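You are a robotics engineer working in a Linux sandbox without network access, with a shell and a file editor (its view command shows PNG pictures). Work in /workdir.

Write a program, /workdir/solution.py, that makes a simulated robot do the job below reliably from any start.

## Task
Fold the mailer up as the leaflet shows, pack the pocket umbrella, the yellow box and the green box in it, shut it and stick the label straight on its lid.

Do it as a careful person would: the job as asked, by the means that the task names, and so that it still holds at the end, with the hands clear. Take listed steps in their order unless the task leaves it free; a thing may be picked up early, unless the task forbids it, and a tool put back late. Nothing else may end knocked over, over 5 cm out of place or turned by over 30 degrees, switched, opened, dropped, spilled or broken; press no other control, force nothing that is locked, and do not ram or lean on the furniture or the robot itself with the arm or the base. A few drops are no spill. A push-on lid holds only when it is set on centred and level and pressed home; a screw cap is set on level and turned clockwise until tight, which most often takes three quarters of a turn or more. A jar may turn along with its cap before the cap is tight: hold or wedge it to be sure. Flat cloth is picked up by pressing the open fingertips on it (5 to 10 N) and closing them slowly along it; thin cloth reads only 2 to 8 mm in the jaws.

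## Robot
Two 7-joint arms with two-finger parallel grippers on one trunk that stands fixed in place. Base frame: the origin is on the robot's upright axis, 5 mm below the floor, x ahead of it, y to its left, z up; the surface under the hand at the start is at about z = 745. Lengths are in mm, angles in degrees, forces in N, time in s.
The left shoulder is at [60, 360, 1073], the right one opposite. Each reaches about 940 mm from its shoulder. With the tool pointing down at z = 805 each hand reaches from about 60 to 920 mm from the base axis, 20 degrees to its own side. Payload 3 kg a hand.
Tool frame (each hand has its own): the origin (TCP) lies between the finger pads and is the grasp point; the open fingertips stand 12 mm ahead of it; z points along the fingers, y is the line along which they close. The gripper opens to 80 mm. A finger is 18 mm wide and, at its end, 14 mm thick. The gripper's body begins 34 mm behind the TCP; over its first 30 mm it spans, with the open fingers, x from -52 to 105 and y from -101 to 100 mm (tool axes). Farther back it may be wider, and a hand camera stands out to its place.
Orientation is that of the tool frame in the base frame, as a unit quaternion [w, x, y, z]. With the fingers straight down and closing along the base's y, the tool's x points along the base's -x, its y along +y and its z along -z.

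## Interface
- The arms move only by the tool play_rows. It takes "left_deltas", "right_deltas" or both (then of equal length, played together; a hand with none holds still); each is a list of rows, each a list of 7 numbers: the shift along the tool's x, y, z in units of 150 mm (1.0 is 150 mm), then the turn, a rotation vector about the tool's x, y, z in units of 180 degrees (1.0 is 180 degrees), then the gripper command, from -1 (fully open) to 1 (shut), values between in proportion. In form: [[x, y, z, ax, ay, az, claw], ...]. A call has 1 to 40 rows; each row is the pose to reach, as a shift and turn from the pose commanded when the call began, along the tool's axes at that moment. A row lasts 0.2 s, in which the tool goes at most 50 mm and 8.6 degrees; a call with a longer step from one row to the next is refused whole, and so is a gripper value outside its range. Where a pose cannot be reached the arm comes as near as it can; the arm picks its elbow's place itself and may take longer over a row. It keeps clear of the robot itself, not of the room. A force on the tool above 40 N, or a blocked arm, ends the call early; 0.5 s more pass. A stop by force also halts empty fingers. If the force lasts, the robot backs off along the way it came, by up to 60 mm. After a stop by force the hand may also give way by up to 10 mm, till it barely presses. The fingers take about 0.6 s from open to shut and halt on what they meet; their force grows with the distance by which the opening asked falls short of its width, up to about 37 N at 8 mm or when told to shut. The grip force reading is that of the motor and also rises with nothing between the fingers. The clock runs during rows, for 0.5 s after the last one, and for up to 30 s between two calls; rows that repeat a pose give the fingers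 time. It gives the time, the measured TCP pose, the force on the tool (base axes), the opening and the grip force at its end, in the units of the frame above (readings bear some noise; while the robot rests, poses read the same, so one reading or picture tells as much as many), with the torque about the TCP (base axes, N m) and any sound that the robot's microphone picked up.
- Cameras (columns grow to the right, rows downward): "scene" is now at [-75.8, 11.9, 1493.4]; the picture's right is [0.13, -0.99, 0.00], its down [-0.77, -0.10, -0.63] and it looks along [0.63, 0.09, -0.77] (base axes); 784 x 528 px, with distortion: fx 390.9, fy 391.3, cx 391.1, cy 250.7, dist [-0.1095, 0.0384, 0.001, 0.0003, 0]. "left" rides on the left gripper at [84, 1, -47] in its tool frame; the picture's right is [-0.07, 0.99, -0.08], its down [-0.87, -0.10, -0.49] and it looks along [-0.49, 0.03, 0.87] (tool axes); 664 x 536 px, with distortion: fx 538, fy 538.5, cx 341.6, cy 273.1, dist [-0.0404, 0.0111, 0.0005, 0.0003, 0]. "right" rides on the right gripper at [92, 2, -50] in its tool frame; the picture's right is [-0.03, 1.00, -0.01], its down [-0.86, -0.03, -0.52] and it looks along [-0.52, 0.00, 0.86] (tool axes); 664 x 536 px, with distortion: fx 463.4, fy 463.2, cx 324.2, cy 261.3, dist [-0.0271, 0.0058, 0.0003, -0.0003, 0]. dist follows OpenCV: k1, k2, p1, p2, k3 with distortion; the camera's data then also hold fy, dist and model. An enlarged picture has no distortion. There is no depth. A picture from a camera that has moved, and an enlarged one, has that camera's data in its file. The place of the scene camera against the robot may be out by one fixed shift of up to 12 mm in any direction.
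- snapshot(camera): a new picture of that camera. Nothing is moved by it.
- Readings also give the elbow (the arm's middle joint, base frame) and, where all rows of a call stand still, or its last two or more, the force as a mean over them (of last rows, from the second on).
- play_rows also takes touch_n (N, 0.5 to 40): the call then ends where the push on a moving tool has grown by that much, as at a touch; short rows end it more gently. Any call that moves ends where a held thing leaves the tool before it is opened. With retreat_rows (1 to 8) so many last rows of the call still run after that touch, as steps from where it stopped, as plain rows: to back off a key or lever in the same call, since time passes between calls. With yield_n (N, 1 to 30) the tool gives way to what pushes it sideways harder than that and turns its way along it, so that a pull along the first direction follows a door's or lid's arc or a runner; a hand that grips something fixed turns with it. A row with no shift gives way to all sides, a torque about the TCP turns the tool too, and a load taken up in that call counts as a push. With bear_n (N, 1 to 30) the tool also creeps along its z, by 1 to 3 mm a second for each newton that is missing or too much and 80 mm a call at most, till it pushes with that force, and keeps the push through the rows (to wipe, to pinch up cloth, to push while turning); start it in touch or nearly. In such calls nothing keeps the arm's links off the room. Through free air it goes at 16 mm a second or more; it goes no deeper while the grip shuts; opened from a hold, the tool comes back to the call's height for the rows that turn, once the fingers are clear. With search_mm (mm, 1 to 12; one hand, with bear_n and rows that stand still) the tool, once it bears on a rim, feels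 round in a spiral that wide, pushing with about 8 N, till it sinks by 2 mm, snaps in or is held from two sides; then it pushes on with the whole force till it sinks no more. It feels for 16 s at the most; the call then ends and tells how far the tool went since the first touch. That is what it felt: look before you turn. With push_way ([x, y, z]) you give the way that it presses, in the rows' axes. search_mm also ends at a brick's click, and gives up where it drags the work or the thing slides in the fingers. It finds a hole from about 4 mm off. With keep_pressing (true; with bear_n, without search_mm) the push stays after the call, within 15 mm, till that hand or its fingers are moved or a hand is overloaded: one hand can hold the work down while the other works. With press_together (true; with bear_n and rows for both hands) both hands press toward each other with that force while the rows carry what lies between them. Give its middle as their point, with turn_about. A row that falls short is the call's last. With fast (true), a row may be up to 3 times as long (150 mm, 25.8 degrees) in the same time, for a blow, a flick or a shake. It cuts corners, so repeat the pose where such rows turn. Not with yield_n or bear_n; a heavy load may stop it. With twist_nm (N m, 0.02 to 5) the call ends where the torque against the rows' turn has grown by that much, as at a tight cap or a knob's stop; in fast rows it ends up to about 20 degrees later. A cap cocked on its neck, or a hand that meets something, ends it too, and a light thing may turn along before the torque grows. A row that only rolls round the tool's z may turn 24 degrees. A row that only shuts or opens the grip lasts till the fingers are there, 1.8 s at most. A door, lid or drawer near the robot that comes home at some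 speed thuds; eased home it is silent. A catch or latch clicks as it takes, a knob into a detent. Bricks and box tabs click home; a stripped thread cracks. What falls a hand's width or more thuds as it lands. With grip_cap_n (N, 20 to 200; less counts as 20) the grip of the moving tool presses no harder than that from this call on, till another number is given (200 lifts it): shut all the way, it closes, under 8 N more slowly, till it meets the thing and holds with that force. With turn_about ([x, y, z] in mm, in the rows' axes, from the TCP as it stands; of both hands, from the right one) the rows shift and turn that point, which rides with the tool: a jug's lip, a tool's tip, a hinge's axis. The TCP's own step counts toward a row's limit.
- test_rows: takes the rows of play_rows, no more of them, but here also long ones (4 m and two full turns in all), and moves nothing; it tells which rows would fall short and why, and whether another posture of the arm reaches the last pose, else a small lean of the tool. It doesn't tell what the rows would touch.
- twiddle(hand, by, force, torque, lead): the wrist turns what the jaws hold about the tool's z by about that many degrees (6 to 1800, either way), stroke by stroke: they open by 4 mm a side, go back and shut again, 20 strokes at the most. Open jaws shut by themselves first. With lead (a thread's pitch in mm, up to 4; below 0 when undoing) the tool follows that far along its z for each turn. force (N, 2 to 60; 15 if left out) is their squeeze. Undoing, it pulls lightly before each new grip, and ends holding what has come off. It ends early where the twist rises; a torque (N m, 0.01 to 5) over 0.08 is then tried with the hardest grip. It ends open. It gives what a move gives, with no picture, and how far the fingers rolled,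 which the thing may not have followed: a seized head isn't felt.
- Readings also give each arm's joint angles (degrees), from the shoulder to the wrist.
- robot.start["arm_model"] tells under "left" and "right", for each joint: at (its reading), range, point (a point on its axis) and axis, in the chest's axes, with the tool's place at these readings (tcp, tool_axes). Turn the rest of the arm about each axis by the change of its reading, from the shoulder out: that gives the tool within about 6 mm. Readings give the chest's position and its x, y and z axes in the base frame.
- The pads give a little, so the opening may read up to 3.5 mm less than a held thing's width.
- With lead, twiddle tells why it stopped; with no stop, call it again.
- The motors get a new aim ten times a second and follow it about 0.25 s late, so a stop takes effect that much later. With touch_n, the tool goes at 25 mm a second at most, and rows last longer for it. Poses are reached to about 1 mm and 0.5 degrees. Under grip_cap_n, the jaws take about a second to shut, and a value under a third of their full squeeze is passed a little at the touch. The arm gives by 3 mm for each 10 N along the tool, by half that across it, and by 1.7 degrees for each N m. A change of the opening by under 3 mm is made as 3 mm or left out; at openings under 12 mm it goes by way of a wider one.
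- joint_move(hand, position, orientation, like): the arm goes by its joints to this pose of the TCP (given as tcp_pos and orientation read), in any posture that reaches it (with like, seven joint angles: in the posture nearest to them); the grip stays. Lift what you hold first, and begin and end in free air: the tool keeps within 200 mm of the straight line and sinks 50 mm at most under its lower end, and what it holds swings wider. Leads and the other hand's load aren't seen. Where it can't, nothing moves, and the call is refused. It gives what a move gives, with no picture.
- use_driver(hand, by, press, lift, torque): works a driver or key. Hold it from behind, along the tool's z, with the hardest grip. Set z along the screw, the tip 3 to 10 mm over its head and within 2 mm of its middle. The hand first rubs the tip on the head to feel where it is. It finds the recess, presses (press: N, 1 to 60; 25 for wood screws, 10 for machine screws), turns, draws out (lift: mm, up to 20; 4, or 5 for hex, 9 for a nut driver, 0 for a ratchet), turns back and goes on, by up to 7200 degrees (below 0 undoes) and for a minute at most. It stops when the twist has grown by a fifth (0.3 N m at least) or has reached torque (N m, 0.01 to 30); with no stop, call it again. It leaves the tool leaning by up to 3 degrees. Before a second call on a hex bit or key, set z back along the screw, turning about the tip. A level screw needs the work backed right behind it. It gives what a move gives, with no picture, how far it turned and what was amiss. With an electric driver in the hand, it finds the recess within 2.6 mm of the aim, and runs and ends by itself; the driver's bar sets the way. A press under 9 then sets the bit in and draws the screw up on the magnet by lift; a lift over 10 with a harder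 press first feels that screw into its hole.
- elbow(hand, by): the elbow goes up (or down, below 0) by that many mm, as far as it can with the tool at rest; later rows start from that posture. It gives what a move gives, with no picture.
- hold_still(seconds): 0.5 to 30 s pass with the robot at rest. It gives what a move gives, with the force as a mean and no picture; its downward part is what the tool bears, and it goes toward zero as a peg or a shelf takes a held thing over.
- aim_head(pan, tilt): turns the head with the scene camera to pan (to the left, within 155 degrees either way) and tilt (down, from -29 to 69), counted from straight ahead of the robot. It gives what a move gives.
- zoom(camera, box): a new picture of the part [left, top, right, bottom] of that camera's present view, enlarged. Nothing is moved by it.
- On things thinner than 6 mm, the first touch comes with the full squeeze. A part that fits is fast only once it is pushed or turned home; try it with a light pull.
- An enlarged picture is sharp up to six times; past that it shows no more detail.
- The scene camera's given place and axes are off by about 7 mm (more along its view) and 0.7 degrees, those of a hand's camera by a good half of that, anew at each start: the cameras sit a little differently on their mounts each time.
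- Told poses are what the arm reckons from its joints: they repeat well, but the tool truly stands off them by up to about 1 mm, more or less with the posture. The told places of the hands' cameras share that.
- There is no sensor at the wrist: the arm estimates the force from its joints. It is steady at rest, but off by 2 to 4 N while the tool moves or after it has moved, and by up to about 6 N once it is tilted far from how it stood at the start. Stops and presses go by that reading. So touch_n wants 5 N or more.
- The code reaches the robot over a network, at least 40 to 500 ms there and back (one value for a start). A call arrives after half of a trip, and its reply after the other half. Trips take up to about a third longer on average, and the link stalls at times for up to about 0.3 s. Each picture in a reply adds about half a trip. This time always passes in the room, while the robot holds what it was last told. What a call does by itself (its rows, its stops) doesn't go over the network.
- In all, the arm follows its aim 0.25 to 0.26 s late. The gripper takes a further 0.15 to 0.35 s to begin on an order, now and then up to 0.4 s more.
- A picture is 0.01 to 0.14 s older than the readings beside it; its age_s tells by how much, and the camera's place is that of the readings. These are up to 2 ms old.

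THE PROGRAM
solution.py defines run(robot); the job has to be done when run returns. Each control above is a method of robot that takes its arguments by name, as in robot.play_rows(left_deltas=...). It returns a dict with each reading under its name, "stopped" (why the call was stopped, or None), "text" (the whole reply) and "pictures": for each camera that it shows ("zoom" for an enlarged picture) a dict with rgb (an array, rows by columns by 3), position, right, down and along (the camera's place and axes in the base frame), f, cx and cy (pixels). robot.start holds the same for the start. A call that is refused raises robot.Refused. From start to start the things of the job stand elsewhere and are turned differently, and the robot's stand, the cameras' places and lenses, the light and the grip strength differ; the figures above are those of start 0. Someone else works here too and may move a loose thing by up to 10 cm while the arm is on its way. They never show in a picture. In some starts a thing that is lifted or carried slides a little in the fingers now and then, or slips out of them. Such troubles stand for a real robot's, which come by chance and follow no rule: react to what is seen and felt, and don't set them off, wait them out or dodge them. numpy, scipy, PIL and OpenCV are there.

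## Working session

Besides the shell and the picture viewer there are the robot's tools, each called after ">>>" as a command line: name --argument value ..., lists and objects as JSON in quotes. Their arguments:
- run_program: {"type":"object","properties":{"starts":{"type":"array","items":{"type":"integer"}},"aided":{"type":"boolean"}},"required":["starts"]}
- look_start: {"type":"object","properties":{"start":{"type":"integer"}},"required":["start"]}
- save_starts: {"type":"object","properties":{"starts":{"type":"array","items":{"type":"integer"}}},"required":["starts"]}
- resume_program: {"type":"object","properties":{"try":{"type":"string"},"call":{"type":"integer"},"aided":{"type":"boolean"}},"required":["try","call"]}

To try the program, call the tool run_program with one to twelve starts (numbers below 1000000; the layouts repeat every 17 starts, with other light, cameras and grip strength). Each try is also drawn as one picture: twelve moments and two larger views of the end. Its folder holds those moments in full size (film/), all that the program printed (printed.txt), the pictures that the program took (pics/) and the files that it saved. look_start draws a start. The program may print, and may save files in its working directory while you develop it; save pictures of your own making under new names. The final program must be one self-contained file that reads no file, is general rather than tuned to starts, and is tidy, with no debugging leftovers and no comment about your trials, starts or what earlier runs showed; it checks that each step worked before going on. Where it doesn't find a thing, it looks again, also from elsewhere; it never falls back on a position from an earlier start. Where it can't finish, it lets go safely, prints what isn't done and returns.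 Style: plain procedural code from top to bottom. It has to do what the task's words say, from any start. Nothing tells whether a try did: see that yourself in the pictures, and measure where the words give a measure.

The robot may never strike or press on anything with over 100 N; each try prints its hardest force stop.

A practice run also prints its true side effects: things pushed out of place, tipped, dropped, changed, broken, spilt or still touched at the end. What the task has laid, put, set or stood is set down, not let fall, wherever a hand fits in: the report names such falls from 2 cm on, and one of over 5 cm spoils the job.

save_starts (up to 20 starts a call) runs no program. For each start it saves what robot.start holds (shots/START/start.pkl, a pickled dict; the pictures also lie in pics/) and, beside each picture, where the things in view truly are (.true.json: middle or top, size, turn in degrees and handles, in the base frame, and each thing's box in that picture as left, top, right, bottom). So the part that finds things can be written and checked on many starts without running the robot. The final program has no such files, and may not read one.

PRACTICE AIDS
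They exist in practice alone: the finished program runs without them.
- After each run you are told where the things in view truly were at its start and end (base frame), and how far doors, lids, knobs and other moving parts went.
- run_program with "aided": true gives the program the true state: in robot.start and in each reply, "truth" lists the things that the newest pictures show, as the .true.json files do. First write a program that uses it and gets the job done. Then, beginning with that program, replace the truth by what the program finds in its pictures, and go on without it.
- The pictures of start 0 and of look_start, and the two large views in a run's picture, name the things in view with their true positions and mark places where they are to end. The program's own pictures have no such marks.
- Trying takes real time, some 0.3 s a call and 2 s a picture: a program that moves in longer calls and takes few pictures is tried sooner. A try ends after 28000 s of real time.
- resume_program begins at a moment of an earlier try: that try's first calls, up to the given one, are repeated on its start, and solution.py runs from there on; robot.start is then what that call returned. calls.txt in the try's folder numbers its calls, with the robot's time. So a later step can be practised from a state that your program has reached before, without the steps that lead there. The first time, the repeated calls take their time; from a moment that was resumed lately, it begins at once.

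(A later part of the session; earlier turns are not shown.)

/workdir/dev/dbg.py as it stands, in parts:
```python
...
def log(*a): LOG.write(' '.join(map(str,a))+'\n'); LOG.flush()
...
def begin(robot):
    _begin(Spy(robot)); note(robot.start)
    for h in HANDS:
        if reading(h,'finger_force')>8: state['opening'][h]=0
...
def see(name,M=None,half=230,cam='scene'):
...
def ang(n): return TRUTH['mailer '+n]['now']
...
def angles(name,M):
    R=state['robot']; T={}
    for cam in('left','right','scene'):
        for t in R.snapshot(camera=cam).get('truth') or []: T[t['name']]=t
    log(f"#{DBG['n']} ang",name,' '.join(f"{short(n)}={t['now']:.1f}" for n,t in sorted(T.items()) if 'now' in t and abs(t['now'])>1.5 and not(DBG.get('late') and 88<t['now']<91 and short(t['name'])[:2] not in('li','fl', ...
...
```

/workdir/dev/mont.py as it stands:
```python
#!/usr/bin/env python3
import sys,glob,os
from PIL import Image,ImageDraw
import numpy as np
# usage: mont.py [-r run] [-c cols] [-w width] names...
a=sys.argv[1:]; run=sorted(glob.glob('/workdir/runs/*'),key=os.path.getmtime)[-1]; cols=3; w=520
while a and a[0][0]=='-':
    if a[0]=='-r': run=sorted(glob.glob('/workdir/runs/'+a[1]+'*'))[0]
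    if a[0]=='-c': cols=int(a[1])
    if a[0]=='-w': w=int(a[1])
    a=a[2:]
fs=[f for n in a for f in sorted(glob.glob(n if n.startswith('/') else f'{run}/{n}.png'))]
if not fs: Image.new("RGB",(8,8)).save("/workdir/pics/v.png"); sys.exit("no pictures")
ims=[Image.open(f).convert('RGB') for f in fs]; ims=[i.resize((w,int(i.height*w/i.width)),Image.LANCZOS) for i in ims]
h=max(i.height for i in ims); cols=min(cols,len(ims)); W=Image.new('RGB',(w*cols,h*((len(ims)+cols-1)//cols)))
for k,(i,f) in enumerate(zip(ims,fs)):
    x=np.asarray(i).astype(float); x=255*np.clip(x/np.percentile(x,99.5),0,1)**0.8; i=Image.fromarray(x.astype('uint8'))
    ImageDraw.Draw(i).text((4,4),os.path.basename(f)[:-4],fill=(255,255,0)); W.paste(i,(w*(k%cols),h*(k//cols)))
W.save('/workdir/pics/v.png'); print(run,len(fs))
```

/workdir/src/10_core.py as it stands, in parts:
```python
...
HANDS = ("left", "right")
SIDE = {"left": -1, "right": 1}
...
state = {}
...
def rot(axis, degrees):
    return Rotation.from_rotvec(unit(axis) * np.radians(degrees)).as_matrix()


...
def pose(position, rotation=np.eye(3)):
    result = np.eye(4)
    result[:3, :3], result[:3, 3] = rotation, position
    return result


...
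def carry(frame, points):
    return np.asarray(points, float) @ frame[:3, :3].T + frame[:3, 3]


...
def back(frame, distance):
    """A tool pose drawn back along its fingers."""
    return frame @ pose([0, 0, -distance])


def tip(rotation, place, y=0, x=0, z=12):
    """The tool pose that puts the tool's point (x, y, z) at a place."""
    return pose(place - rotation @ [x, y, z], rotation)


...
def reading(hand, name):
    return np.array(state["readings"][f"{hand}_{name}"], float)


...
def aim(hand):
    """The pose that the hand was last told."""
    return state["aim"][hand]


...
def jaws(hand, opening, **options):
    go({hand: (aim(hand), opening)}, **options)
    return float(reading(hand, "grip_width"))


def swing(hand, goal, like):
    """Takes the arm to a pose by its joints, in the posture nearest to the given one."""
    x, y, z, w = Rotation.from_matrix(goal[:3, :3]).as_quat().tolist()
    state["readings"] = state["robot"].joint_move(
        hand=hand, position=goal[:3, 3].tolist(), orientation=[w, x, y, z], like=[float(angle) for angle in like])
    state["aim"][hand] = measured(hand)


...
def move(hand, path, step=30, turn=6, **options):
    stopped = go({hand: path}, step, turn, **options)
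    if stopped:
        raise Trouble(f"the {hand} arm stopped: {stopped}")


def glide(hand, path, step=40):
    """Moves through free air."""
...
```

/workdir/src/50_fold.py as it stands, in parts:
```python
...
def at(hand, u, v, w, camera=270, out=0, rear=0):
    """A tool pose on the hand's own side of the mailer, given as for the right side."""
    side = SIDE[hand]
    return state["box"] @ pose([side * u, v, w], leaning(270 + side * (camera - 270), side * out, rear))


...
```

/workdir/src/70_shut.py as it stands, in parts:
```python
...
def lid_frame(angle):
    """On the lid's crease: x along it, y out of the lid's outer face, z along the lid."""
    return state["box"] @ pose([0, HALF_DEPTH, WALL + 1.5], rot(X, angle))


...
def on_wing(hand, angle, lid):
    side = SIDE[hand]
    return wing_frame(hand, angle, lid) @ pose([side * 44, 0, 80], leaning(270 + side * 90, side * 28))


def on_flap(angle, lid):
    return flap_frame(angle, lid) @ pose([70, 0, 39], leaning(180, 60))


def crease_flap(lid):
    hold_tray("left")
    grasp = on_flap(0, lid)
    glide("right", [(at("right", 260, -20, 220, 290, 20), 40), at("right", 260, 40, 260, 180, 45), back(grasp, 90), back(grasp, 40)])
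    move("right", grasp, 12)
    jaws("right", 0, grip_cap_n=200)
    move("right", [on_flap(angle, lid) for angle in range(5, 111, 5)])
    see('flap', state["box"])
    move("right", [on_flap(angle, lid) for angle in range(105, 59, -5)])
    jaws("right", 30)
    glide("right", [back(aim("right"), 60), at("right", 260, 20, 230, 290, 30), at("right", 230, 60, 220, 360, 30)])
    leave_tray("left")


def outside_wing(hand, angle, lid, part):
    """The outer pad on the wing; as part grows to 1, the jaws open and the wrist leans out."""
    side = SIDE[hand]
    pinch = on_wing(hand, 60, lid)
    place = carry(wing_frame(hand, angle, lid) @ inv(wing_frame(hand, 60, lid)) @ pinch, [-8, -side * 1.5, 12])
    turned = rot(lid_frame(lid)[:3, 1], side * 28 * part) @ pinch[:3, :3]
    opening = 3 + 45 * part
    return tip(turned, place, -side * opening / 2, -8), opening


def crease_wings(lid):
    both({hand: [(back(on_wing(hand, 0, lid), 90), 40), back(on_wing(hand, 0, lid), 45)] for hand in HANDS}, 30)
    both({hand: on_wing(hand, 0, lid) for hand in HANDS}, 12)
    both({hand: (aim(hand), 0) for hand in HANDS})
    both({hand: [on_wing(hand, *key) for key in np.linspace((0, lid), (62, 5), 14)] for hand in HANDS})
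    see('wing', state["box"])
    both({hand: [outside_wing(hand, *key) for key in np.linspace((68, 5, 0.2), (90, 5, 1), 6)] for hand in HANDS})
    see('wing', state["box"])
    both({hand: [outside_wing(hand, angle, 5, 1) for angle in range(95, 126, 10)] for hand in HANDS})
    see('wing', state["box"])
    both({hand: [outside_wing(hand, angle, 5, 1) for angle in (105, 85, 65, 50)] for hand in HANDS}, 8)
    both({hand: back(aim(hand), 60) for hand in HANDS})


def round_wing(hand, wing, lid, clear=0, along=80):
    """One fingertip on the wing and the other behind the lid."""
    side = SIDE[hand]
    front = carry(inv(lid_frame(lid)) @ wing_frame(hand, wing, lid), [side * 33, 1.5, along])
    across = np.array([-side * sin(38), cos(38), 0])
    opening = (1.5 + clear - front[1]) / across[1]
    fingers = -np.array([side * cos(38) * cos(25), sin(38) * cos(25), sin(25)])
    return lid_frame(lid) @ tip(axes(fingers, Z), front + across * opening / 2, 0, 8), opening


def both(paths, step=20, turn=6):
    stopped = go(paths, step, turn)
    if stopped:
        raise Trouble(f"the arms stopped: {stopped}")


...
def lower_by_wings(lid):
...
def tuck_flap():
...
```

>>> resume_program --try "067_start14" --call 222 --aided true

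```text
start 14: the program ran to its end; ended at 460 s after 8 calls; force stops 0; side effects: um box right dust is still touched; um box left dust is still touched; picture: runs/072_start14/film.png
truly, at the start (base frame, mm): mailer middle [429.0, -67.0, 748.0], turned -90.0 degrees; pocket umbrella middle [711.0, 260.0, 760.0], turned 83.0 degrees; mailer inside top [433.0, -67.0, 750.0], turned -90.0 degrees; yellow box middle [376.0, -401.0, 758.0], turned 104.0 degrees; green box middle [483.0, 343.0, 759.0], turned 50.0 degrees; label middle [503.0, -400.0, 822.0], turned -118.0 degrees; mailer right back ear middle [519.0, -194.0, 748.0], turned to 0.0 degrees (shut 90.0, open 0.0); label feeder middle [537.0, -418.0, 784.0], turned -118.0 degrees; mailer right inner wall middle [430.0, -264.0, 748.0], turned to 0.0 degrees (shut 90.0, open 0.0); mailer right wall top middle [430.0, -232.0, 748.0], turned to 0.0 degrees (shut 90.0, open 0.0); mailer right lid wing middle [610.0, -180.0, 748.0], turned to 0.0 degrees (shut 90.0, open 0.0); mailer right outer wall middle [430.0, -200.0, 748.0], turned to 0.0 degrees (shut 90.0, open 0.0); mailer back wall middle [520.0, -67.0, 748.0], turned to -0.0 degrees (shut 90.0, open 0.0); mailer right front ear middle [340.0, -195.0, 748.0], turned to -0.0 degrees (shut 90.0, open 0.0); mailer lid middle [609.0, -66.0, 748.0], turned to -0.0 degrees (shut 90.0, open 0.0); mailer left back ear middle [518.0, 60.0, 748.0], turned to 0.0 degrees (shut 90.0, open 0.0)
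truly, at the end (base frame, mm): mailer middle [479.0, 12.0, 748.0], turned -91.0 degrees; pocket umbrella middle [506.0, 19.0, 763.0], turned 92.0 degrees; mailer inside top [483.0, 11.0, 750.0], turned -91.0 degrees; yellow box middle [450.0, 63.0, 761.0], turned 88.0 degrees; green box middle [448.0, -32.0, 762.0], turned 88.0 degrees; label middle [504.0, -401.0, 822.0], turned -118.0 degrees; mailer right lid wing middle [519.0, -89.0, 868.0], turned to 68.8 degrees (shut 90.0, open 0.0); mailer left lid wing middle [522.0, 104.0, 868.0], turned to 86.4 degrees (shut 90.0, open 0.0); mailer left wall top middle [482.0, 112.0, 806.0], turned to 89.9 degrees (shut 90.0, open 0.0); mailer right wall top middle [477.0, -89.0, 806.0], turned to 89.3 degrees (shut 90.0, open 0.0); mailer lid middle [541.0, 10.0, 866.0], turned to -2.7 degrees (shut 90.0, open 0.0); mailer tuck flap middle [522.0, 11.0, 940.0], turned to 58.1 degrees (shut 90.0, open 0.0); mailer left inner wall middle [481.0, 108.0, 778.0], turned to 89.4 degrees (shut 90.0, open 0.0); mailer right inner wall middle [478.0, -85.0, 778.0], turned to 90.0 degrees (shut 90.0, open 0.0); mailer right outer wall middle [477.0, -92.0, 777.0], turned to 89.5 degrees (shut 90.0, open 0.0); mailer left outer wall middle [482.0, 115.0, 777.0], turned to 89.5 degrees (shut 90.0, open 0.0)
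truly, parts that move: mailer right back ear turns from 90 (shut) to 0 (open) degrees: 0 at the start, 0 to 0 on the way, 0 at the end; mailer right inner wall turns from 90 (shut) to 0 (open) degrees: 0 at the start, 0 to 90 on the way, 90 at the end; mailer right wall top turns from 90 (shut) to 0 (open) degrees: 0 at the start, 0 to 89.3 on the way, 89.3 at the end; mailer right lid wing turns from 90 (shut) to 0 (open) degrees: 0 at the start, 0 to 68.8 on the way, 68.8 at the end; mailer right outer wall turns from 90 (shut) to 0 (open) degrees: 0 at the start, 0 to 89.5 on the way, 89.5 at the end; mailer back wall turns from 90 (shut) to 0 (open) degrees: -0 at the start, -0 to 91.2 on the way, 91.2 at the end; mailer right front ear turns from 90 (shut) to 0 (open) degrees: -0 at the start, -0 to -0 on the way, -0 at the end; mailer lid turns from 90 (shut) to 0 (open) degrees: -0 at the start, -27 to 3.4 on the way, -2.7 at the end
```

```bash
cd /workdir; dev/lg; python3 dev/mont.py -c 4 -w 400 '[0-9]*'
```

```text
/workdir/runs/072_start14
 #2 both l e[0.8 0.2] F[ 1  0 -1] g39.8[ 134  -52 -114  106  -13   65  -59] r e[0.5 0.1] F[-1 -2 -1] g40.2[-39  48  60 105  -6  64 -62]  
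 #3 both l e[1.  0.2] F[ 3 -1 -1] g39.8[ 136  -54 -116  109  -15   60  -58] r e[0.9 0.1] F[ 0 -2 -1] g40.2[-37  49  58 109  -7  58 -61]  
 #4 both l e[0.9 0.2] F[ 2 -2 -1] g2.8[ 136  -54 -116  109  -15   60  -58] r e[0.4 0.1] F[ 0 -2 -1] g2.8[-37  49  58 109  -7  58 -61]  
 #5 both l e[0.7 0.3] F[ 1  3 -1] g2.8[ 121  -48 -102  142 -113   36   76] r e[1.3 0.2] F[-1 -2  2] g2.8[ 34  13   1 151  21 -18 -15]  
#7 pic 01wing b=91.2 wL=61.8 lid=3.4 wR=61.9 flap=58.1 [([492.0, 10.0, 748.0], -90.0, 0)]
 #8 both l e[5.6 4.9] F[ 1  1 -1] g40.7[ 116  -67 -106  141 -134   24   84] r e[10.5  8.4] F[-2 -5 -2] g41.3[-22  28  50 153   0 -32 -11] out of reach ['right hand out of reach, approached as far as the arm can: row 5 (row 5: joint 6 at its end (1 is at the shoulder); short by 4.0 mm and 4.0 degrees)']
EXC Trouble('the arms stopped: out of reach') [('run', 668), ('crease_wings', 520), ('both', 541)]
/workdir/runs/072_start14 1
```

View /workdir/pics/v.png

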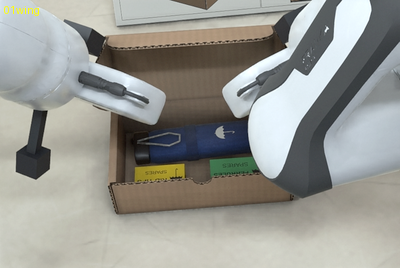

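```bash
cd /workdir
python3 - <<'E'
s=open('/workdir/src/70_shut.py').read()
s=s.replace("(62, 5), 14","(62, -12), 14").replace("(68, 5, 0.2), (90, 5, 1)","(68, -12, 0.2), (90, -12, 1)").replace("angle, 5, 1)","angle, -12, 1)").replace("side * 28 * part","side * 26 * part")
s=s.replace('''    move("right", [on_flap(angle, lid) for angle in range(5, 111, 5)])
    see('flap', state["box"])
    move("right", [on_flap(angle, lid) for angle in range(105, 59, -5)])
''','''    move("right", [on_flap(0, angle) for angle in np.linspace(lid, 35, 12)])
    move("right", [on_flap(*key) for key in np.linspace((0, 35), (45, -8), 9)] + [on_flap(angle, -8) for angle in range(50, 116, 5)])
    see('flap', state["box"])
    move("right", [on_flap(*key) for key in np.linspace((115, -8), (62, 0), 11)])
''')
open('/workdir/src/70_shut.py','w').write(s)
E
cat > dev/e20.py <<'E'
def run(robot):
    begin(robot); DBG['late']=1; DBG['q']=1
    state['box']=M=pose([490,10,747],rot(Z,-90))
    for h in HANDS:
        glide(h,at(h,270,0,230,330)); swing(h,aim(h),[0,0,0,130,0,50,-45+SIDE[h]*0]); log(reading(h,'joint angles'))
    crease_flap(-27); angles('f',0); crease_wings(ang('lid')); angles('w',0); lower_by_wings(ang('lid')); tuck_flap(); see('free',M); angles('free',M)
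E
dev/mk e20
```

```text
(no output)
```

>>> resume_program --try "066_start14" --call 206 --aided true

```text
start 14: the program ran to its end; ended at 530 s after 66 calls; force stops 0; side effects: none; picture: runs/073_start14/film.png
truly, at the start (base frame, mm): mailer middle [429.0, -67.0, 748.0], turned -90.0 degrees; pocket umbrella middle [711.0, 260.0, 760.0], turned 83.0 degrees; mailer inside top [433.0, -67.0, 750.0], turned -90.0 degrees; yellow box middle [376.0, -401.0, 758.0], turned 104.0 degrees; green box middle [483.0, 343.0, 759.0], turned 50.0 degrees; label middle [503.0, -400.0, 822.0], turned -118.0 degrees; mailer right back ear middle [519.0, -194.0, 748.0], turned to 0.0 degrees (shut 90.0, open 0.0); label feeder middle [537.0, -418.0, 784.0], turned -118.0 degrees; mailer right inner wall middle [430.0, -264.0, 748.0], turned to 0.0 degrees (shut 90.0, open 0.0); mailer right wall top middle [430.0, -232.0, 748.0], turned to 0.0 degrees (shut 90.0, open 0.0); mailer right lid wing middle [610.0, -180.0, 748.0], turned to 0.0 degrees (shut 90.0, open 0.0); mailer right outer wall middle [430.0, -200.0, 748.0], turned to 0.0 degrees (shut 90.0, open 0.0); mailer back wall middle [520.0, -67.0, 748.0], turned to -0.0 degrees (shut 90.0, open 0.0); mailer right front ear middle [340.0, -195.0, 748.0], turned to -0.0 degrees (shut 90.0, open 0.0); mailer lid middle [609.0, -66.0, 748.0], turned to -0.0 degrees (shut 90.0, open 0.0); mailer left back ear middle [518.0, 60.0, 748.0], turned to 0.0 degrees (shut 90.0, open 0.0)
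truly, at the end (base frame, mm): mailer middle [389.0, -6.0, 748.0], turned -58.0 degrees; pocket umbrella middle [412.0, 22.0, 763.0], turned 121.0 degrees; mailer inside top [392.0, -4.0, 750.0], turned -58.0 degrees; yellow box middle [336.0, 25.0, 761.0], turned 119.0 degrees; green box middle [388.0, -62.0, 762.0], turned 121.0 degrees; label middle [504.0, -401.0, 822.0], turned -118.0 degrees; mailer right wall top middle [441.0, -91.0, 806.0], turned to 94.5 degrees (shut 90.0, open 0.0); mailer right front ear middle [412.0, -109.0, 776.0], turned to 89.5 degrees (shut 90.0, open 0.0); mailer right lid wing middle [493.0, -72.0, 868.0], turned to 27.4 degrees (shut 90.0, open 0.0); mailer left lid wing middle [374.0, 102.0, 868.0], turned to 67.7 degrees (shut 90.0, open 0.0); mailer right outer wall middle [443.0, -94.0, 777.0], turned to 89.5 degrees (shut 90.0, open 0.0); mailer right inner wall middle [439.0, -88.0, 777.0], turned to 84.8 degrees (shut 90.0, open 0.0); mailer lid middle [443.0, 27.0, 866.0], turned to -1.4 degrees (shut 90.0, open 0.0); mailer left back ear middle [366.0, 97.0, 776.0], turned to 89.5 degrees (shut 90.0, open 0.0); mailer tuck flap middle [430.0, 19.0, 945.0], turned to 44.6 degrees (shut 90.0, open 0.0); mailer left wall top middle [336.0, 79.0, 806.0], turned to 90.5 degrees (shut 90.0, open 0.0)
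truly, parts that move: mailer right back ear turns from 90 (shut) to 0 (open) degrees: 0 at the start, 0 to 89.6 on the way, 89.5 at the end; mailer right inner wall turns from 90 (shut) to 0 (open) degrees: 0 at the start, 0 to 90 on the way, 84.8 at the end; mailer right wall top turns from 90 (shut) to 0 (open) degrees: 0 at the start, 0 to 94.9 on the way, 94.5 at the end; mailer right lid wing turns from 90 (shut) to 0 (open) degrees: 0 at the start, 0 to 78.9 on the way, 27.4 at the end; mailer right outer wall turns from 90 (shut) to 0 (open) degrees: 0 at the start, 0 to 89.6 on the way, 89.5 at the end; mailer back wall turns from 90 (shut) to 0 (open) degrees: -0 at the start, -0 to 91.3 on the way, 89.5 at the end; mailer right front ear turns from 90 (shut) to 0 (open) degrees: -0 at the start, -0 to 89.5 on the way, 89.5 at the end; mailer lid turns from 90 (shut) to 0 (open) degrees: -0 at the start, -27.1 to 33 on the way, -1.4 at the end
```

```bash
cd /workdir; dev/lg; python3 dev/mont.py -c 4 -w 400 '[0-9]*'
```

```text
/workdir/runs/073_start14
 #2 run l e[1.1 0.4] F[-1  0 -2] g74.8[ 70 -21 -60 145 -25  48 -30]  
[ 10.8 -11.1  -0.1 146.4  -0.3  44.7 -49.1]
 #4 run r e[0.6 0.2] F[ 1 -1 -2] g23.9[-40 -17  53 145  18  46 -60]  
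[ 13.9 -10.3  -0.9 145.7  -0.1  44.5 -46.8]
 #6 hold_tray l e[1.  0.4] F[1 0 0] g25.0[  31   12   -3  146   90   35 -145]  
 #7 hold_tray l e[0.8 0.4] F[1 0 0] g25.0[  33   19   -1  142   97   34 -150]  
 #8 hold_tray l e[0.8 0.3] F[1 1 0] g2.9[  33   19   -1  142   97   34 -150]  
 #9 crease_flap r e[1.  0.6] F[-4 -5  0] g39.8[ 10  28   0 105  66  75  79]  
 #10 crease_flap r e[1.1 0.5] F[-3 -4 -1] g39.8[ 12  29   1 105  69  72  78]  
 #11 crease_flap r e[1.2 0.5] F[-3 -4 -1] g2.8[ 12  29   1 105  69  71  78]  
 #12 crease_flap r e[2.7 0.9] F[4 1 8] g2.9[ 19   1   8 148 120  46 -12]  
 #13 crease_flap r e[2.1 0.9] F[-4 -4  3] g2.8[ 18  24   0 142 138  88 -95]  
#15 pic 01flap lid=-4.7 flap=112.8 [([490.0, 9.0, 748.0], -90.0, 0)]
 #16 crease_flap r e[0.4 0.2] F[-3 -1  1] g2.8[ 19   8   4 144 132  55 -44]  
 #17 crease_flap r e[0.4 0.2] F[-2 -4 -1] g29.8[ 19   8   4 144 132  55 -44]  
 #18 crease_flap r e[0.7 0.4] F[-1 -3  0] g29.8[  11    1   -2  135   42   47 -111]  
 #19 leave_tray l e[0.1 0. ] F[0 0 1] g2.9[  33   19   -1  142   97   34 -150]  
 #20 leave_tray l e[0.1 0.2] F[ 1  0 -1] g23.9[  33   19   -1  142   97   34 -150]  
 #21 leave_tray l e[0.3 0.2] F[ 0  0 -1] g23.9[ 29  -1 -11 158   0  23 -71]  
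#24 ang f wL=-14.7 flap=60.9 [([489.0, 9.0, 748.0], -90.0, 0)]
 #25 both l e[0.8 0.3] F[ 0  0 -1] g39.8[  29    7  -12  134   48   39 -112] r e[1.  0.4] F[-1 -2 -1] g39.8[  15    8    3  134   46   36 -108]  
 #26 both l e[0.6 0.3] F[0 0 0] g39.8[  29   13   -9  132   55   35 -116] r e[1.  0.4] F[ 0 -2 -2] g39.8[  16   14    5  132   50   31 -111]  
 #27 both l e[0.7 0.4] F[ 0 -1  0] g2.8[  29   13   -9  132   54   35 -116] r e[1.  0.4] F[ 0 -2 -2] g2.8[  16   14    5  132   50   31 -111]  
 #28 both l e[0.6 0.3] F[0 1 0] g2.8[ 51  10 -21 141  37  13 -31] r e[1.2 0.2] F[ 0 -2 -3] g2.8[ 39  11  -7 140  28  11 -22]  
#29 pic 02wing wL=62.2 lid=-10.9 wR=61.1 [([488.0, 10.0, 748.0], -91.0, 0)]
 #30 both l e[1.  0.4] F[ 1  2 -2] g48.1[ 37   9  -7 138  95  24 -78] r e[1.7 0.6] F[-2 -6 -2] g48.6[ 20  10  12 136  94  19 -76]  
#31 pic 03wing wL=93.0 lid=-1.9 wR=77.3 flap=60.7 [([490.0, 13.0, 749.0], -91.0, 1)]
 #32 both l e[1.5 0.6] F[0 3 2] g47.8[ 38  11  -6 136  96  23 -77] r e[2.5 0.3] F[-3 -8 -1] g48.5[ 21  12  13 134  95  18 -75]  
#33 pic 04wing wL=127.3 lid=-6.5 wR=78.9 flap=70.6 [([502.0, 38.0, 748.0], -101.0, 0)]
 #34 both l e[0.5 0.3] F[ 1 -1 -1] g47.8[ 35   9  -8 138  93  25 -78] r e[1.3 0.2] F[-2 -2 -1] g48.0[ 19  10  11 137  93  21 -77]  
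 #35 both l e[0.7 0.3] F[ 1 -1 -2] g47.8[ 33  -1 -10 145  82  26 -70] r e[0.5 0.2] F[ 0 -2 -1] g48.0[ 17   0   9 144  83  25 -68]  
#38 ang w wL=64.4 wR=42.1 flap=60.9 [([502.0, 41.0, 748.0], -103.0, 0)]
 #39 both l e[0.4 0.5] F[ 4 -1 -2] g38.8[ 24  38 -19 102  59  96  30] r e[1.  0.4] F[-3 -3  0] g39.0[ 12  36  -3 103  54  88  34]  
#40 pic 05fork wL=83.4 lid=9.6 wR=42.0 flap=60.8 [([498.0, 36.0, 748.0], -103.0, 0)]
#43 ang fork wL=83.4 lid=9.6 wR=42.0 flap=60.8 [([498.0, 36.0, 748.0], -103.0, 0)]
 #44 both l e[1.  0.4] F[ 2 -2 -1] g43.2[ 36  15 -12 141  96  41 -37] r e[1.7 0.6] F[-1 -3 -1] g44.0[ 20  16   6 139  96  35 -36]  
#45 pic 06lower wL=89.2 lid=10.4 H3R=84.6 wR=39.2 H2R=94.9 [([421.0, 19.0, 748.0], -95.0, 0)]
 #46 tuck_flap l e[0.5 0.5] F[1 0 0] g80.0[ 31  37 -14 102  49  79 -88]  
 #47 tuck_flap l e[0.8 0.3] F[ 2 -1 -2] g72.0[ 31  39 -12 103  51  78 -87]  
#48 pic 07tuck b=91.3 wL=68.0 lid=5.7 H3R=84.6 wR=39.2 H2R=94.9 [([420.0, 19.0, 748.0], -94.0, 0)]
 #49 tuck_flap r e[1.4 0.2] F[ 1 -1 -2] g49.0[ -5   9  59 140 -68  34 110]  
 #50 tuck_flap r e[1.1 0.3] F[ 0 -1 -2] g49.0[ 30  20  16 133 -79  27 118]  
#51 pic 08tuck b=91.2 wL=68.0 lid=5.2 H3R=84.6 H2R=94.9 flap=60.4 [([415.0, 21.0, 748.0], -96.0, 0)]
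 #52 both l e[3.5 1.2] F[6 1 3] g69.0[ 36  32 -12 114  53  61 -96] r e[2.4 0.5] F[-3 -3 -1] g49.0[ 72  23 -24 134 -72  14 120]  
#53 pic 09tuck b=91.3 wL=68.0 lid=19.7 H2R=94.8 flap=56.8 [([418.0, 21.0, 748.0], -92.0, 0)]
 #54 tuck_flap r e[0.7 0.3] F[-1 -1 -3] g49.0[ 66   7 -21 146 -43  16  86]  
#55 pic 10tuck b=91.2 wL=67.9 lid=3.4 wR=39.3 H2R=94.6 flap=36.5 [([397.0, 14.0, 748.0], -82.0, 0)]
 #56 tuck_flap l e[0.3 0.6] F[4 1 0] g66.0[  38   28  -10  121   59   46 -105]  
#57 pic 11tuck b=91.3 wL=67.8 lid=3.0 H3R=84.7 wR=39.3 H2R=94.6 flap=25.6 [([385.0, 9.0, 748.0], -76.0, 0)]
 #58 tuck_flap r e[1.3 0.2] F[-1 -2 -2] g20.0[  0  23  29 145 -49  -9  35]  
 #59 tuck_flap r e[0.7 0.3] F[-1 -1 -1] g20.0[ 12  26  16 144 -45 -14  32]  
#60 pic 12press lid=-3.0 H3R=84.8 wR=21.5 H2R=94.5 flap=44.6 [([388.0, -7.0, 748.0], -59.0, 0)]
 #61 tuck_flap r e[0.6 0.2] F[ 0  0 -2] g20.0[-93  20 108 156 -35  35  46]  
 #62 tuck_flap l e[0.5 0.4] F[0 0 0] g66.0[ 43   0 -27 149   0  30 -44]  
#63 pic 13free wL=67.7 H3R=84.8 wR=27.4 H2R=94.5 flap=44.6 [([389.0, -6.0, 748.0], -58.0, 0)]
#66 ang free wL=67.7 H3R=84.8 wR=27.4 H2R=94.5 flap=44.6 [([389.0, -6.0, 748.0], -58.0, 0)]
/workdir/runs/073_start14 13
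```

View /workdir/pics/v.png

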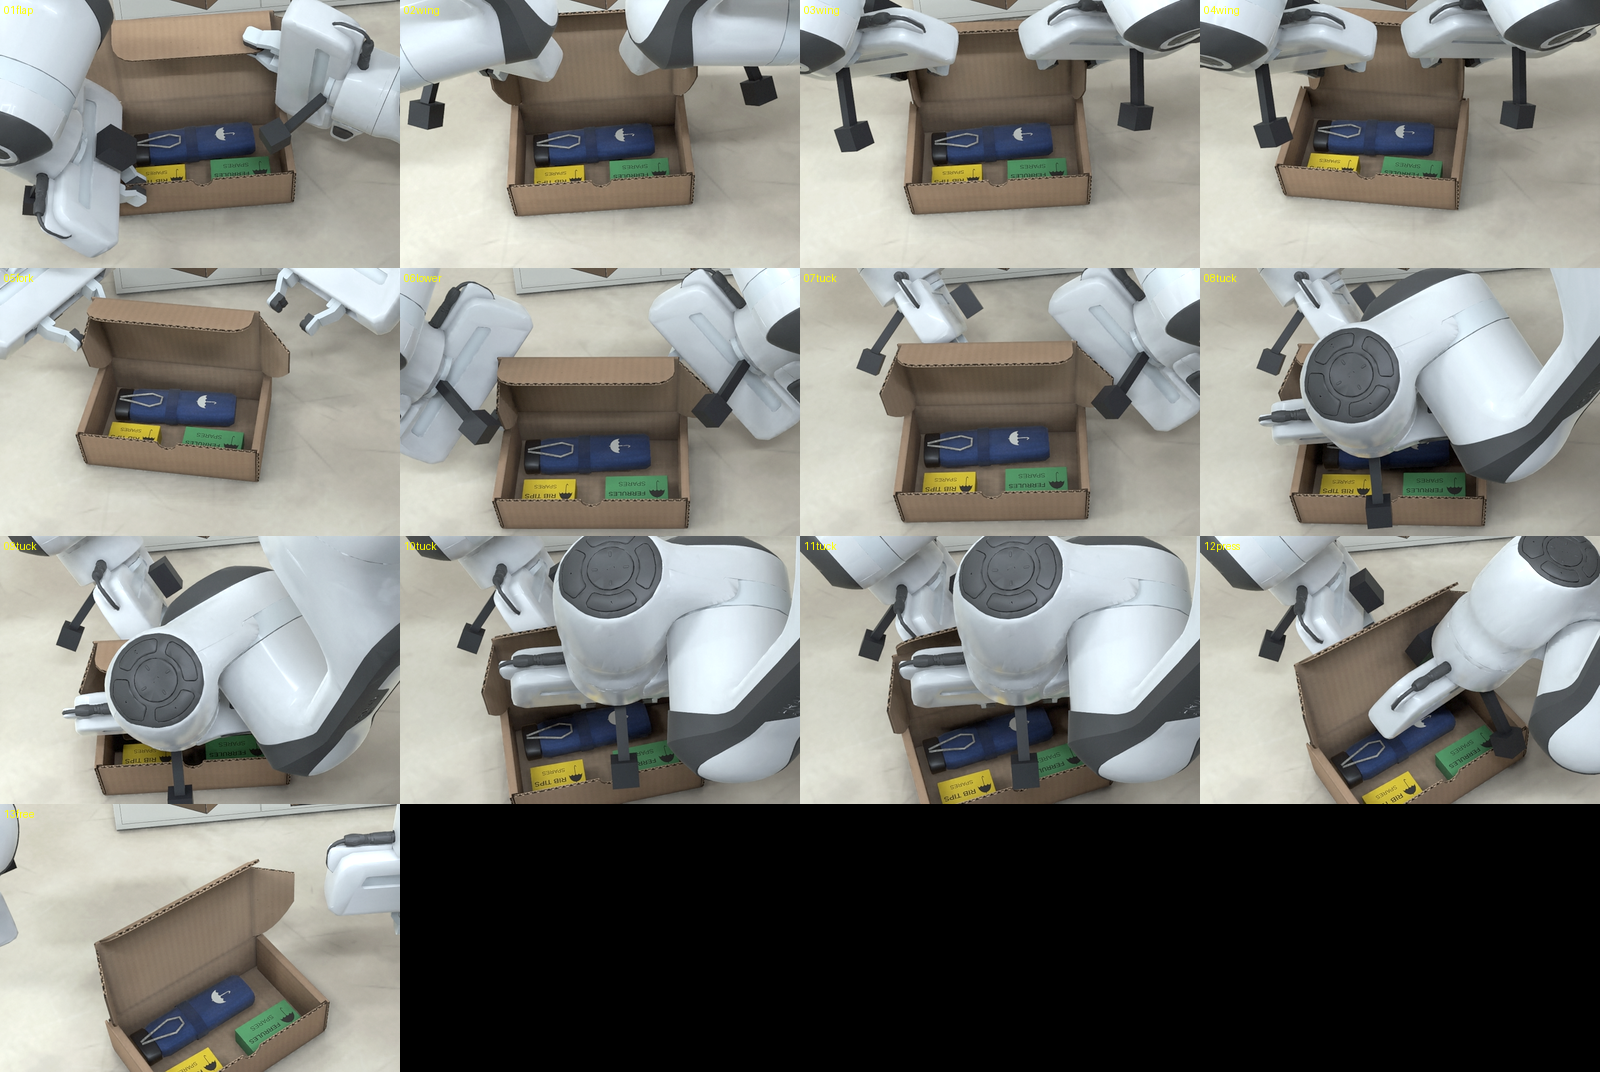

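```bash
cd /workdir
python3 - <<'E'
s=open('/workdir/src/70_shut.py').read()
i=s.index('    move("right", [on_flap(0, angle)'); j=s.index('    jaws("right", 30)')
s=s[:i]+'''    move("right", [on_flap(*key) for key in np.linspace((0, lid), (115, -20), 24)])
    move("right", [on_flap(angle, -20) for angle in range(110, 59, -5)])
'''+s[j:]
i=s.index('def outside_wing'); j=s.index('def round_wing')
s=s[:i]+'''def outside_wing(hand, angle, lid):
    """The outer pad on the wing; the farther it is bent, the more the jaws open and the wrist leans out."""
    side = SIDE[hand]
    part = np.clip((angle - 50) / 35, 0, 1)
    place = carry(on_wing(hand, angle, lid), [-8 + 6 * part, -side * 1.5, 12])
    turned = rot(lid_frame(lid)[:3, 1], side * 26 * part) @ on_wing(hand, 50 + 10 * part, lid)[:3, :3]
    opening = 3 + 45 * part
    return tip(turned, place, -side * opening / 2, -8), opening


def crease_wings(lid):
    both({hand: [(back(on_wing(hand, 0, lid), 90), 40), back(on_wing(hand, 0, lid), 45)] for hand in HANDS}, 30)
    both({hand: on_wing(hand, 0, lid) for hand in HANDS}, 12)
    both({hand: (aim(hand), 0) for hand in HANDS})
    keys = np.r_[np.linspace((0, lid), (15, 8), 7), np.linspace((15, 8), (50, -7), 8)]
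    both({hand: [on_wing(hand, *key) for key in keys] for hand in HANDS})
    for hand in HANDS:
        jaws(hand, 12)
        move(hand, [outside_wing(hand, angle, -7) for angle in range(60, 126, 5)])
        see('wing', state["box"])
        move(hand, [outside_wing(hand, angle, -7) for angle in (105, 85, 70)] + [(on_wing(hand, 58, -7), 20)], 10)
        if hand == "left":
            jaws(hand, 0)
    jaws("left", 24)
    both({hand: back(aim(hand), 50) for hand in HANDS})


'''+s[j:]
open('/workdir/src/70_shut.py','w').write(s)
E
sed -i "s/crease_wings(ang('lid'))/crease_wings(-22)/; s/lower_by_wings(ang('lid'))/lower_by_wings(-7)/; s/; DBG\['q'\]=1//" dev/e20.py
dev/mk e20
```

```text
(no output)
```

>>> resume_program --try "066_start14" --call 206 --aided true

```text
start 14: the program ran to its end; ended at 538 s after 68 calls; force stops 0; side effects: none; picture: runs/074_start14/film.png
truly, at the start (base frame, mm): mailer middle [429.0, -67.0, 748.0], turned -90.0 degrees; pocket umbrella middle [711.0, 260.0, 760.0], turned 83.0 degrees; mailer inside top [433.0, -67.0, 750.0], turned -90.0 degrees; yellow box middle [376.0, -401.0, 758.0], turned 104.0 degrees; green box middle [483.0, 343.0, 759.0], turned 50.0 degrees; label middle [503.0, -400.0, 822.0], turned -118.0 degrees; mailer right back ear middle [519.0, -194.0, 748.0], turned to 0.0 degrees (shut 90.0, open 0.0); label feeder middle [537.0, -418.0, 784.0], turned -118.0 degrees; mailer right inner wall middle [430.0, -264.0, 748.0], turned to 0.0 degrees (shut 90.0, open 0.0); mailer right wall top middle [430.0, -232.0, 748.0], turned to 0.0 degrees (shut 90.0, open 0.0); mailer right lid wing middle [610.0, -180.0, 748.0], turned to 0.0 degrees (shut 90.0, open 0.0);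 mailer right outer wall middle [430.0, -200.0, 748.0], turned to 0.0 degrees (shut 90.0, open 0.0); mailer back wall middle [520.0, -67.0, 748.0], turned to -0.0 degrees (shut 90.0, open 0.0); mailer right front ear middle [340.0, -195.0, 748.0], turned to -0.0 degrees (shut 90.0, open 0.0); mailer lid middle [609.0, -66.0, 748.0], turned to -0.0 degrees (shut 90.0, open 0.0); mailer left back ear middle [518.0, 60.0, 748.0], turned to 0.0 degrees (shut 90.0, open 0.0)
truly, at the end (base frame, mm): mailer middle [378.0, 6.0, 748.0], turned -59.0 degrees; pocket umbrella middle [400.0, 32.0, 763.0], turned 121.0 degrees; mailer inside top [382.0, 8.0, 750.0], turned -59.0 degrees; yellow box middle [325.0, 38.0, 761.0], turned 118.0 degrees; green box middle [373.0, -48.0, 762.0], turned 120.0 degrees; label middle [504.0, -401.0, 822.0], turned -118.0 degrees; mailer right wall top middle [430.0, -80.0, 806.0], turned to 94.1 degrees (shut 90.0, open 0.0); mailer left lid wing middle [365.0, 116.0, 868.0], turned to 65.2 degrees (shut 90.0, open 0.0); mailer right front ear middle [401.0, -97.0, 776.0], turned to 89.5 degrees (shut 90.0, open 0.0); mailer right lid wing middle [486.0, -60.0, 868.0], turned to 20.4 degrees (shut 90.0, open 0.0); mailer right outer wall middle [432.0, -82.0, 777.0], turned to 89.5 degrees (shut 90.0, open 0.0); mailer right inner wall middle [428.0, -76.0, 777.0], turned to 85.2 degrees (shut 90.0, open 0.0); mailer lid middle [434.0, 40.0, 866.0], turned to -2.2 degrees (shut 90.0, open 0.0); mailer left back ear middle [356.0, 110.0, 776.0], turned to 89.5 degrees (shut 90.0, open 0.0); mailer tuck flap middle [422.0, 32.0, 945.0], turned to 44.6 degrees (shut 90.0, open 0.0); mailer left wall top middle [326.0, 92.0, 806.0], turned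 to 89.8 degrees (shut 90.0, open 0.0)
truly, parts that move: mailer right back ear turns from 90 (shut) to 0 (open) degrees: 0 at the start, 0 to 89.6 on the way, 89.5 at the end; mailer right inner wall turns from 90 (shut) to 0 (open) degrees: 0 at the start, 0 to 90 on the way, 85.2 at the end; mailer right wall top turns from 90 (shut) to 0 (open) degrees: 0 at the start, 0 to 95.1 on the way, 94.1 at the end; mailer right lid wing turns from 90 (shut) to 0 (open) degrees: 0 at the start, -2.8 to 50.5 on the way, 20.4 at the end; mailer right outer wall turns from 90 (shut) to 0 (open) degrees: 0 at the start, 0 to 89.6 on the way, 89.5 at the end; mailer back wall turns from 90 (shut) to 0 (open) degrees: -0 at the start, -0 to 91.3 on the way, 89.4 at the end; mailer right front ear turns from 90 (shut) to 0 (open) degrees: -0 at the start, -0 to 89.5 on the way, 89.5 at the end; mailer lid turns from 90 (shut) to 0 (open) degrees: -0 at the start, -27.1 to 20.7 on the way, -2.2 at the end
```

```bash
cd /workdir; dev/lg | tail -n +19; python3 dev/mont.py -c 4 -w 400 '[0-9]*'
```

```text
#21 ang f flap=58.9 [([487.0, 9.0, 748.0], -90.0, 0)]
 #22 both l e[1.  0.4] F[1 0 0] g40.9 r e[0.7 0.4] F[-1 -2  0] g39.8  
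 #23 both l e[1.1 0.4] F[ 2  0 -1] g40.9 r e[1.2 0.4] F[-2 -2 -1] g39.8  
 #24 both l e[1.1 0.4] F[ 3  1 -1] g2.8 r e[1.1 0.4] F[-3 -2  2] g2.8  
 #25 both l e[1.4 0.1] F[0 2 1] g2.8 r e[1.5 0.2] F[ 1 -2  1] g2.8  
 #26 crease_wings l e[1.3 0.2] F[ 1  2 -2] g12.0  
 #27 crease_wings l e[1.5 0.2] F[-1  0 -2] g48.2  
#29 pic 01wing wL=122.6 lid=-7.4 wR=50.3 flap=58.8 [([491.0, 8.0, 748.0], -90.0, 0)]
 #30 crease_wings l e[0.6 0.4] F[ 1  0 -2] g19.9  
 #31 crease_wings l e[0.4 0.3] F[ 0  4 -2] g2.8  
 #32 crease_wings r e[0.9 0.2] F[ 0 -3 -1] g11.9  
 #33 crease_wings r e[8. 1.] F[ -6 -18   2] g49.4  
#34 pic 02wing wL=74.0 lid=-6.5 wR=39.6 flap=55.8 [([474.0, 35.0, 748.0], -104.0, 0)]
 #35 crease_wings r e[0.5 0.4] F[-1 -1 -1] g20.5  
 #36 crease_wings l e[1.1 0.4] F[ 1 -1 -1] g23.8  
 #37 both l e[1.3 0.3] F[ 1  0 -1] g23.8 r e[0.5 0.3] F[ 0 -2 -1] g20.5  
#40 ang w wL=65.1 lid=-7.1 wR=22.4 flap=55.6 [([479.0, 19.0, 748.0], -98.0, 0)]
 #41 both l e[1.2 0.5] F[ 3 -1 -2] g35.8 r e[0.7 0.2] F[-2 -3 -1] g37.8  
#42 pic 03fork wL=65.1 lid=-7.1 wR=22.4 flap=55.6 [([479.0, 19.0, 748.0], -98.0, 0)]
#45 ang fork wL=65.1 lid=-7.1 wR=22.4 flap=55.6 [([479.0, 19.0, 748.0], -98.0, 0)]
 #46 both l e[1.9 0.3] F[ 3 -1  3] g42.4 r e[0.6 0.5] F[-1 -3  0] g43.9  
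#47 pic 04lower wL=107.2 H3R=85.0 wR=33.9 H2R=95.1 [([437.0, 27.0, 748.0], -97.0, 0)]
 #48 tuck_flap l e[0.8 0.3] F[ 1  1 -2] g80.0  
 #49 tuck_flap l e[2.  0.3] F[ 2 -1 -1] g71.9  
#50 pic 05tuck b=91.3 wL=65.6 lid=4.8 H3R=85.0 wR=27.1 H2R=95.0 [([420.0, 33.0, 748.0], -93.0, 0)]
 #51 tuck_flap r e[0.7 0.4] F[-1 -1 -2] g49.9  
 #52 tuck_flap r e[1.1 0.4] F[-1  0 -2] g49.9  
#53 pic 06tuck b=91.3 wL=65.6 lid=4.8 H3R=85.0 H2R=95.0 flap=57.8 [([420.0, 33.0, 748.0], -93.0, 0)]
 #54 both l e[5.5 1.3] F[ 8 -1  8] g69.0 r e[2.8 0.7] F[-4 -3  0] g49.9  
#55 pic 07tuck b=91.3 wL=65.5 lid=20.7 H2R=94.9 flap=55.3 [([420.0, 33.0, 748.0], -93.0, 0)]
 #56 tuck_flap r e[0.8 0.4] F[ 0 -1 -2] g49.9  
#57 pic 08tuck b=91.2 lid=1.6 H3R=85.1 wR=27.1 H2R=94.1 flap=36.3 [([390.0, 26.0, 748.0], -84.0, 0)]
 #58 tuck_flap l e[1.1 0.7] F[3 1 1] g66.0  
#59 pic 09tuck b=91.3 wL=65.3 lid=1.9 H3R=85.2 wR=27.0 H2R=94.1 flap=25.1 [([379.0, 22.0, 748.0], -78.0, 0)]
 #60 tuck_flap r e[1.2 0.2] F[ 0 -1  0] g19.7  
 #61 tuck_flap r e[0.7 0.2] F[ 0 -1  0] g19.7  
#62 pic 10press lid=-4.5 H3R=85.2 wR=20.4 H2R=94.1 flap=44.6 [([377.0, 6.0, 748.0], -59.0, 0)]
 #63 tuck_flap r e[1.1 0.4] F[ 1  0 -2] g19.7  
 #64 tuck_flap l e[1.1 0.2] F[ 1  1 -2] g66.0  
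#65 pic 11free wL=65.2 lid=-2.2 H3R=85.2 wR=20.4 H2R=94.1 flap=44.6 [([378.0, 6.0, 748.0], -59.0, 0)]
#68 ang free wL=65.2 lid=-2.2 H3R=85.2 wR=20.4 H2R=94.1 flap=44.6 [([378.0, 6.0, 748.0], -59.0, 0)]
/workdir/runs/074_start14 11
```

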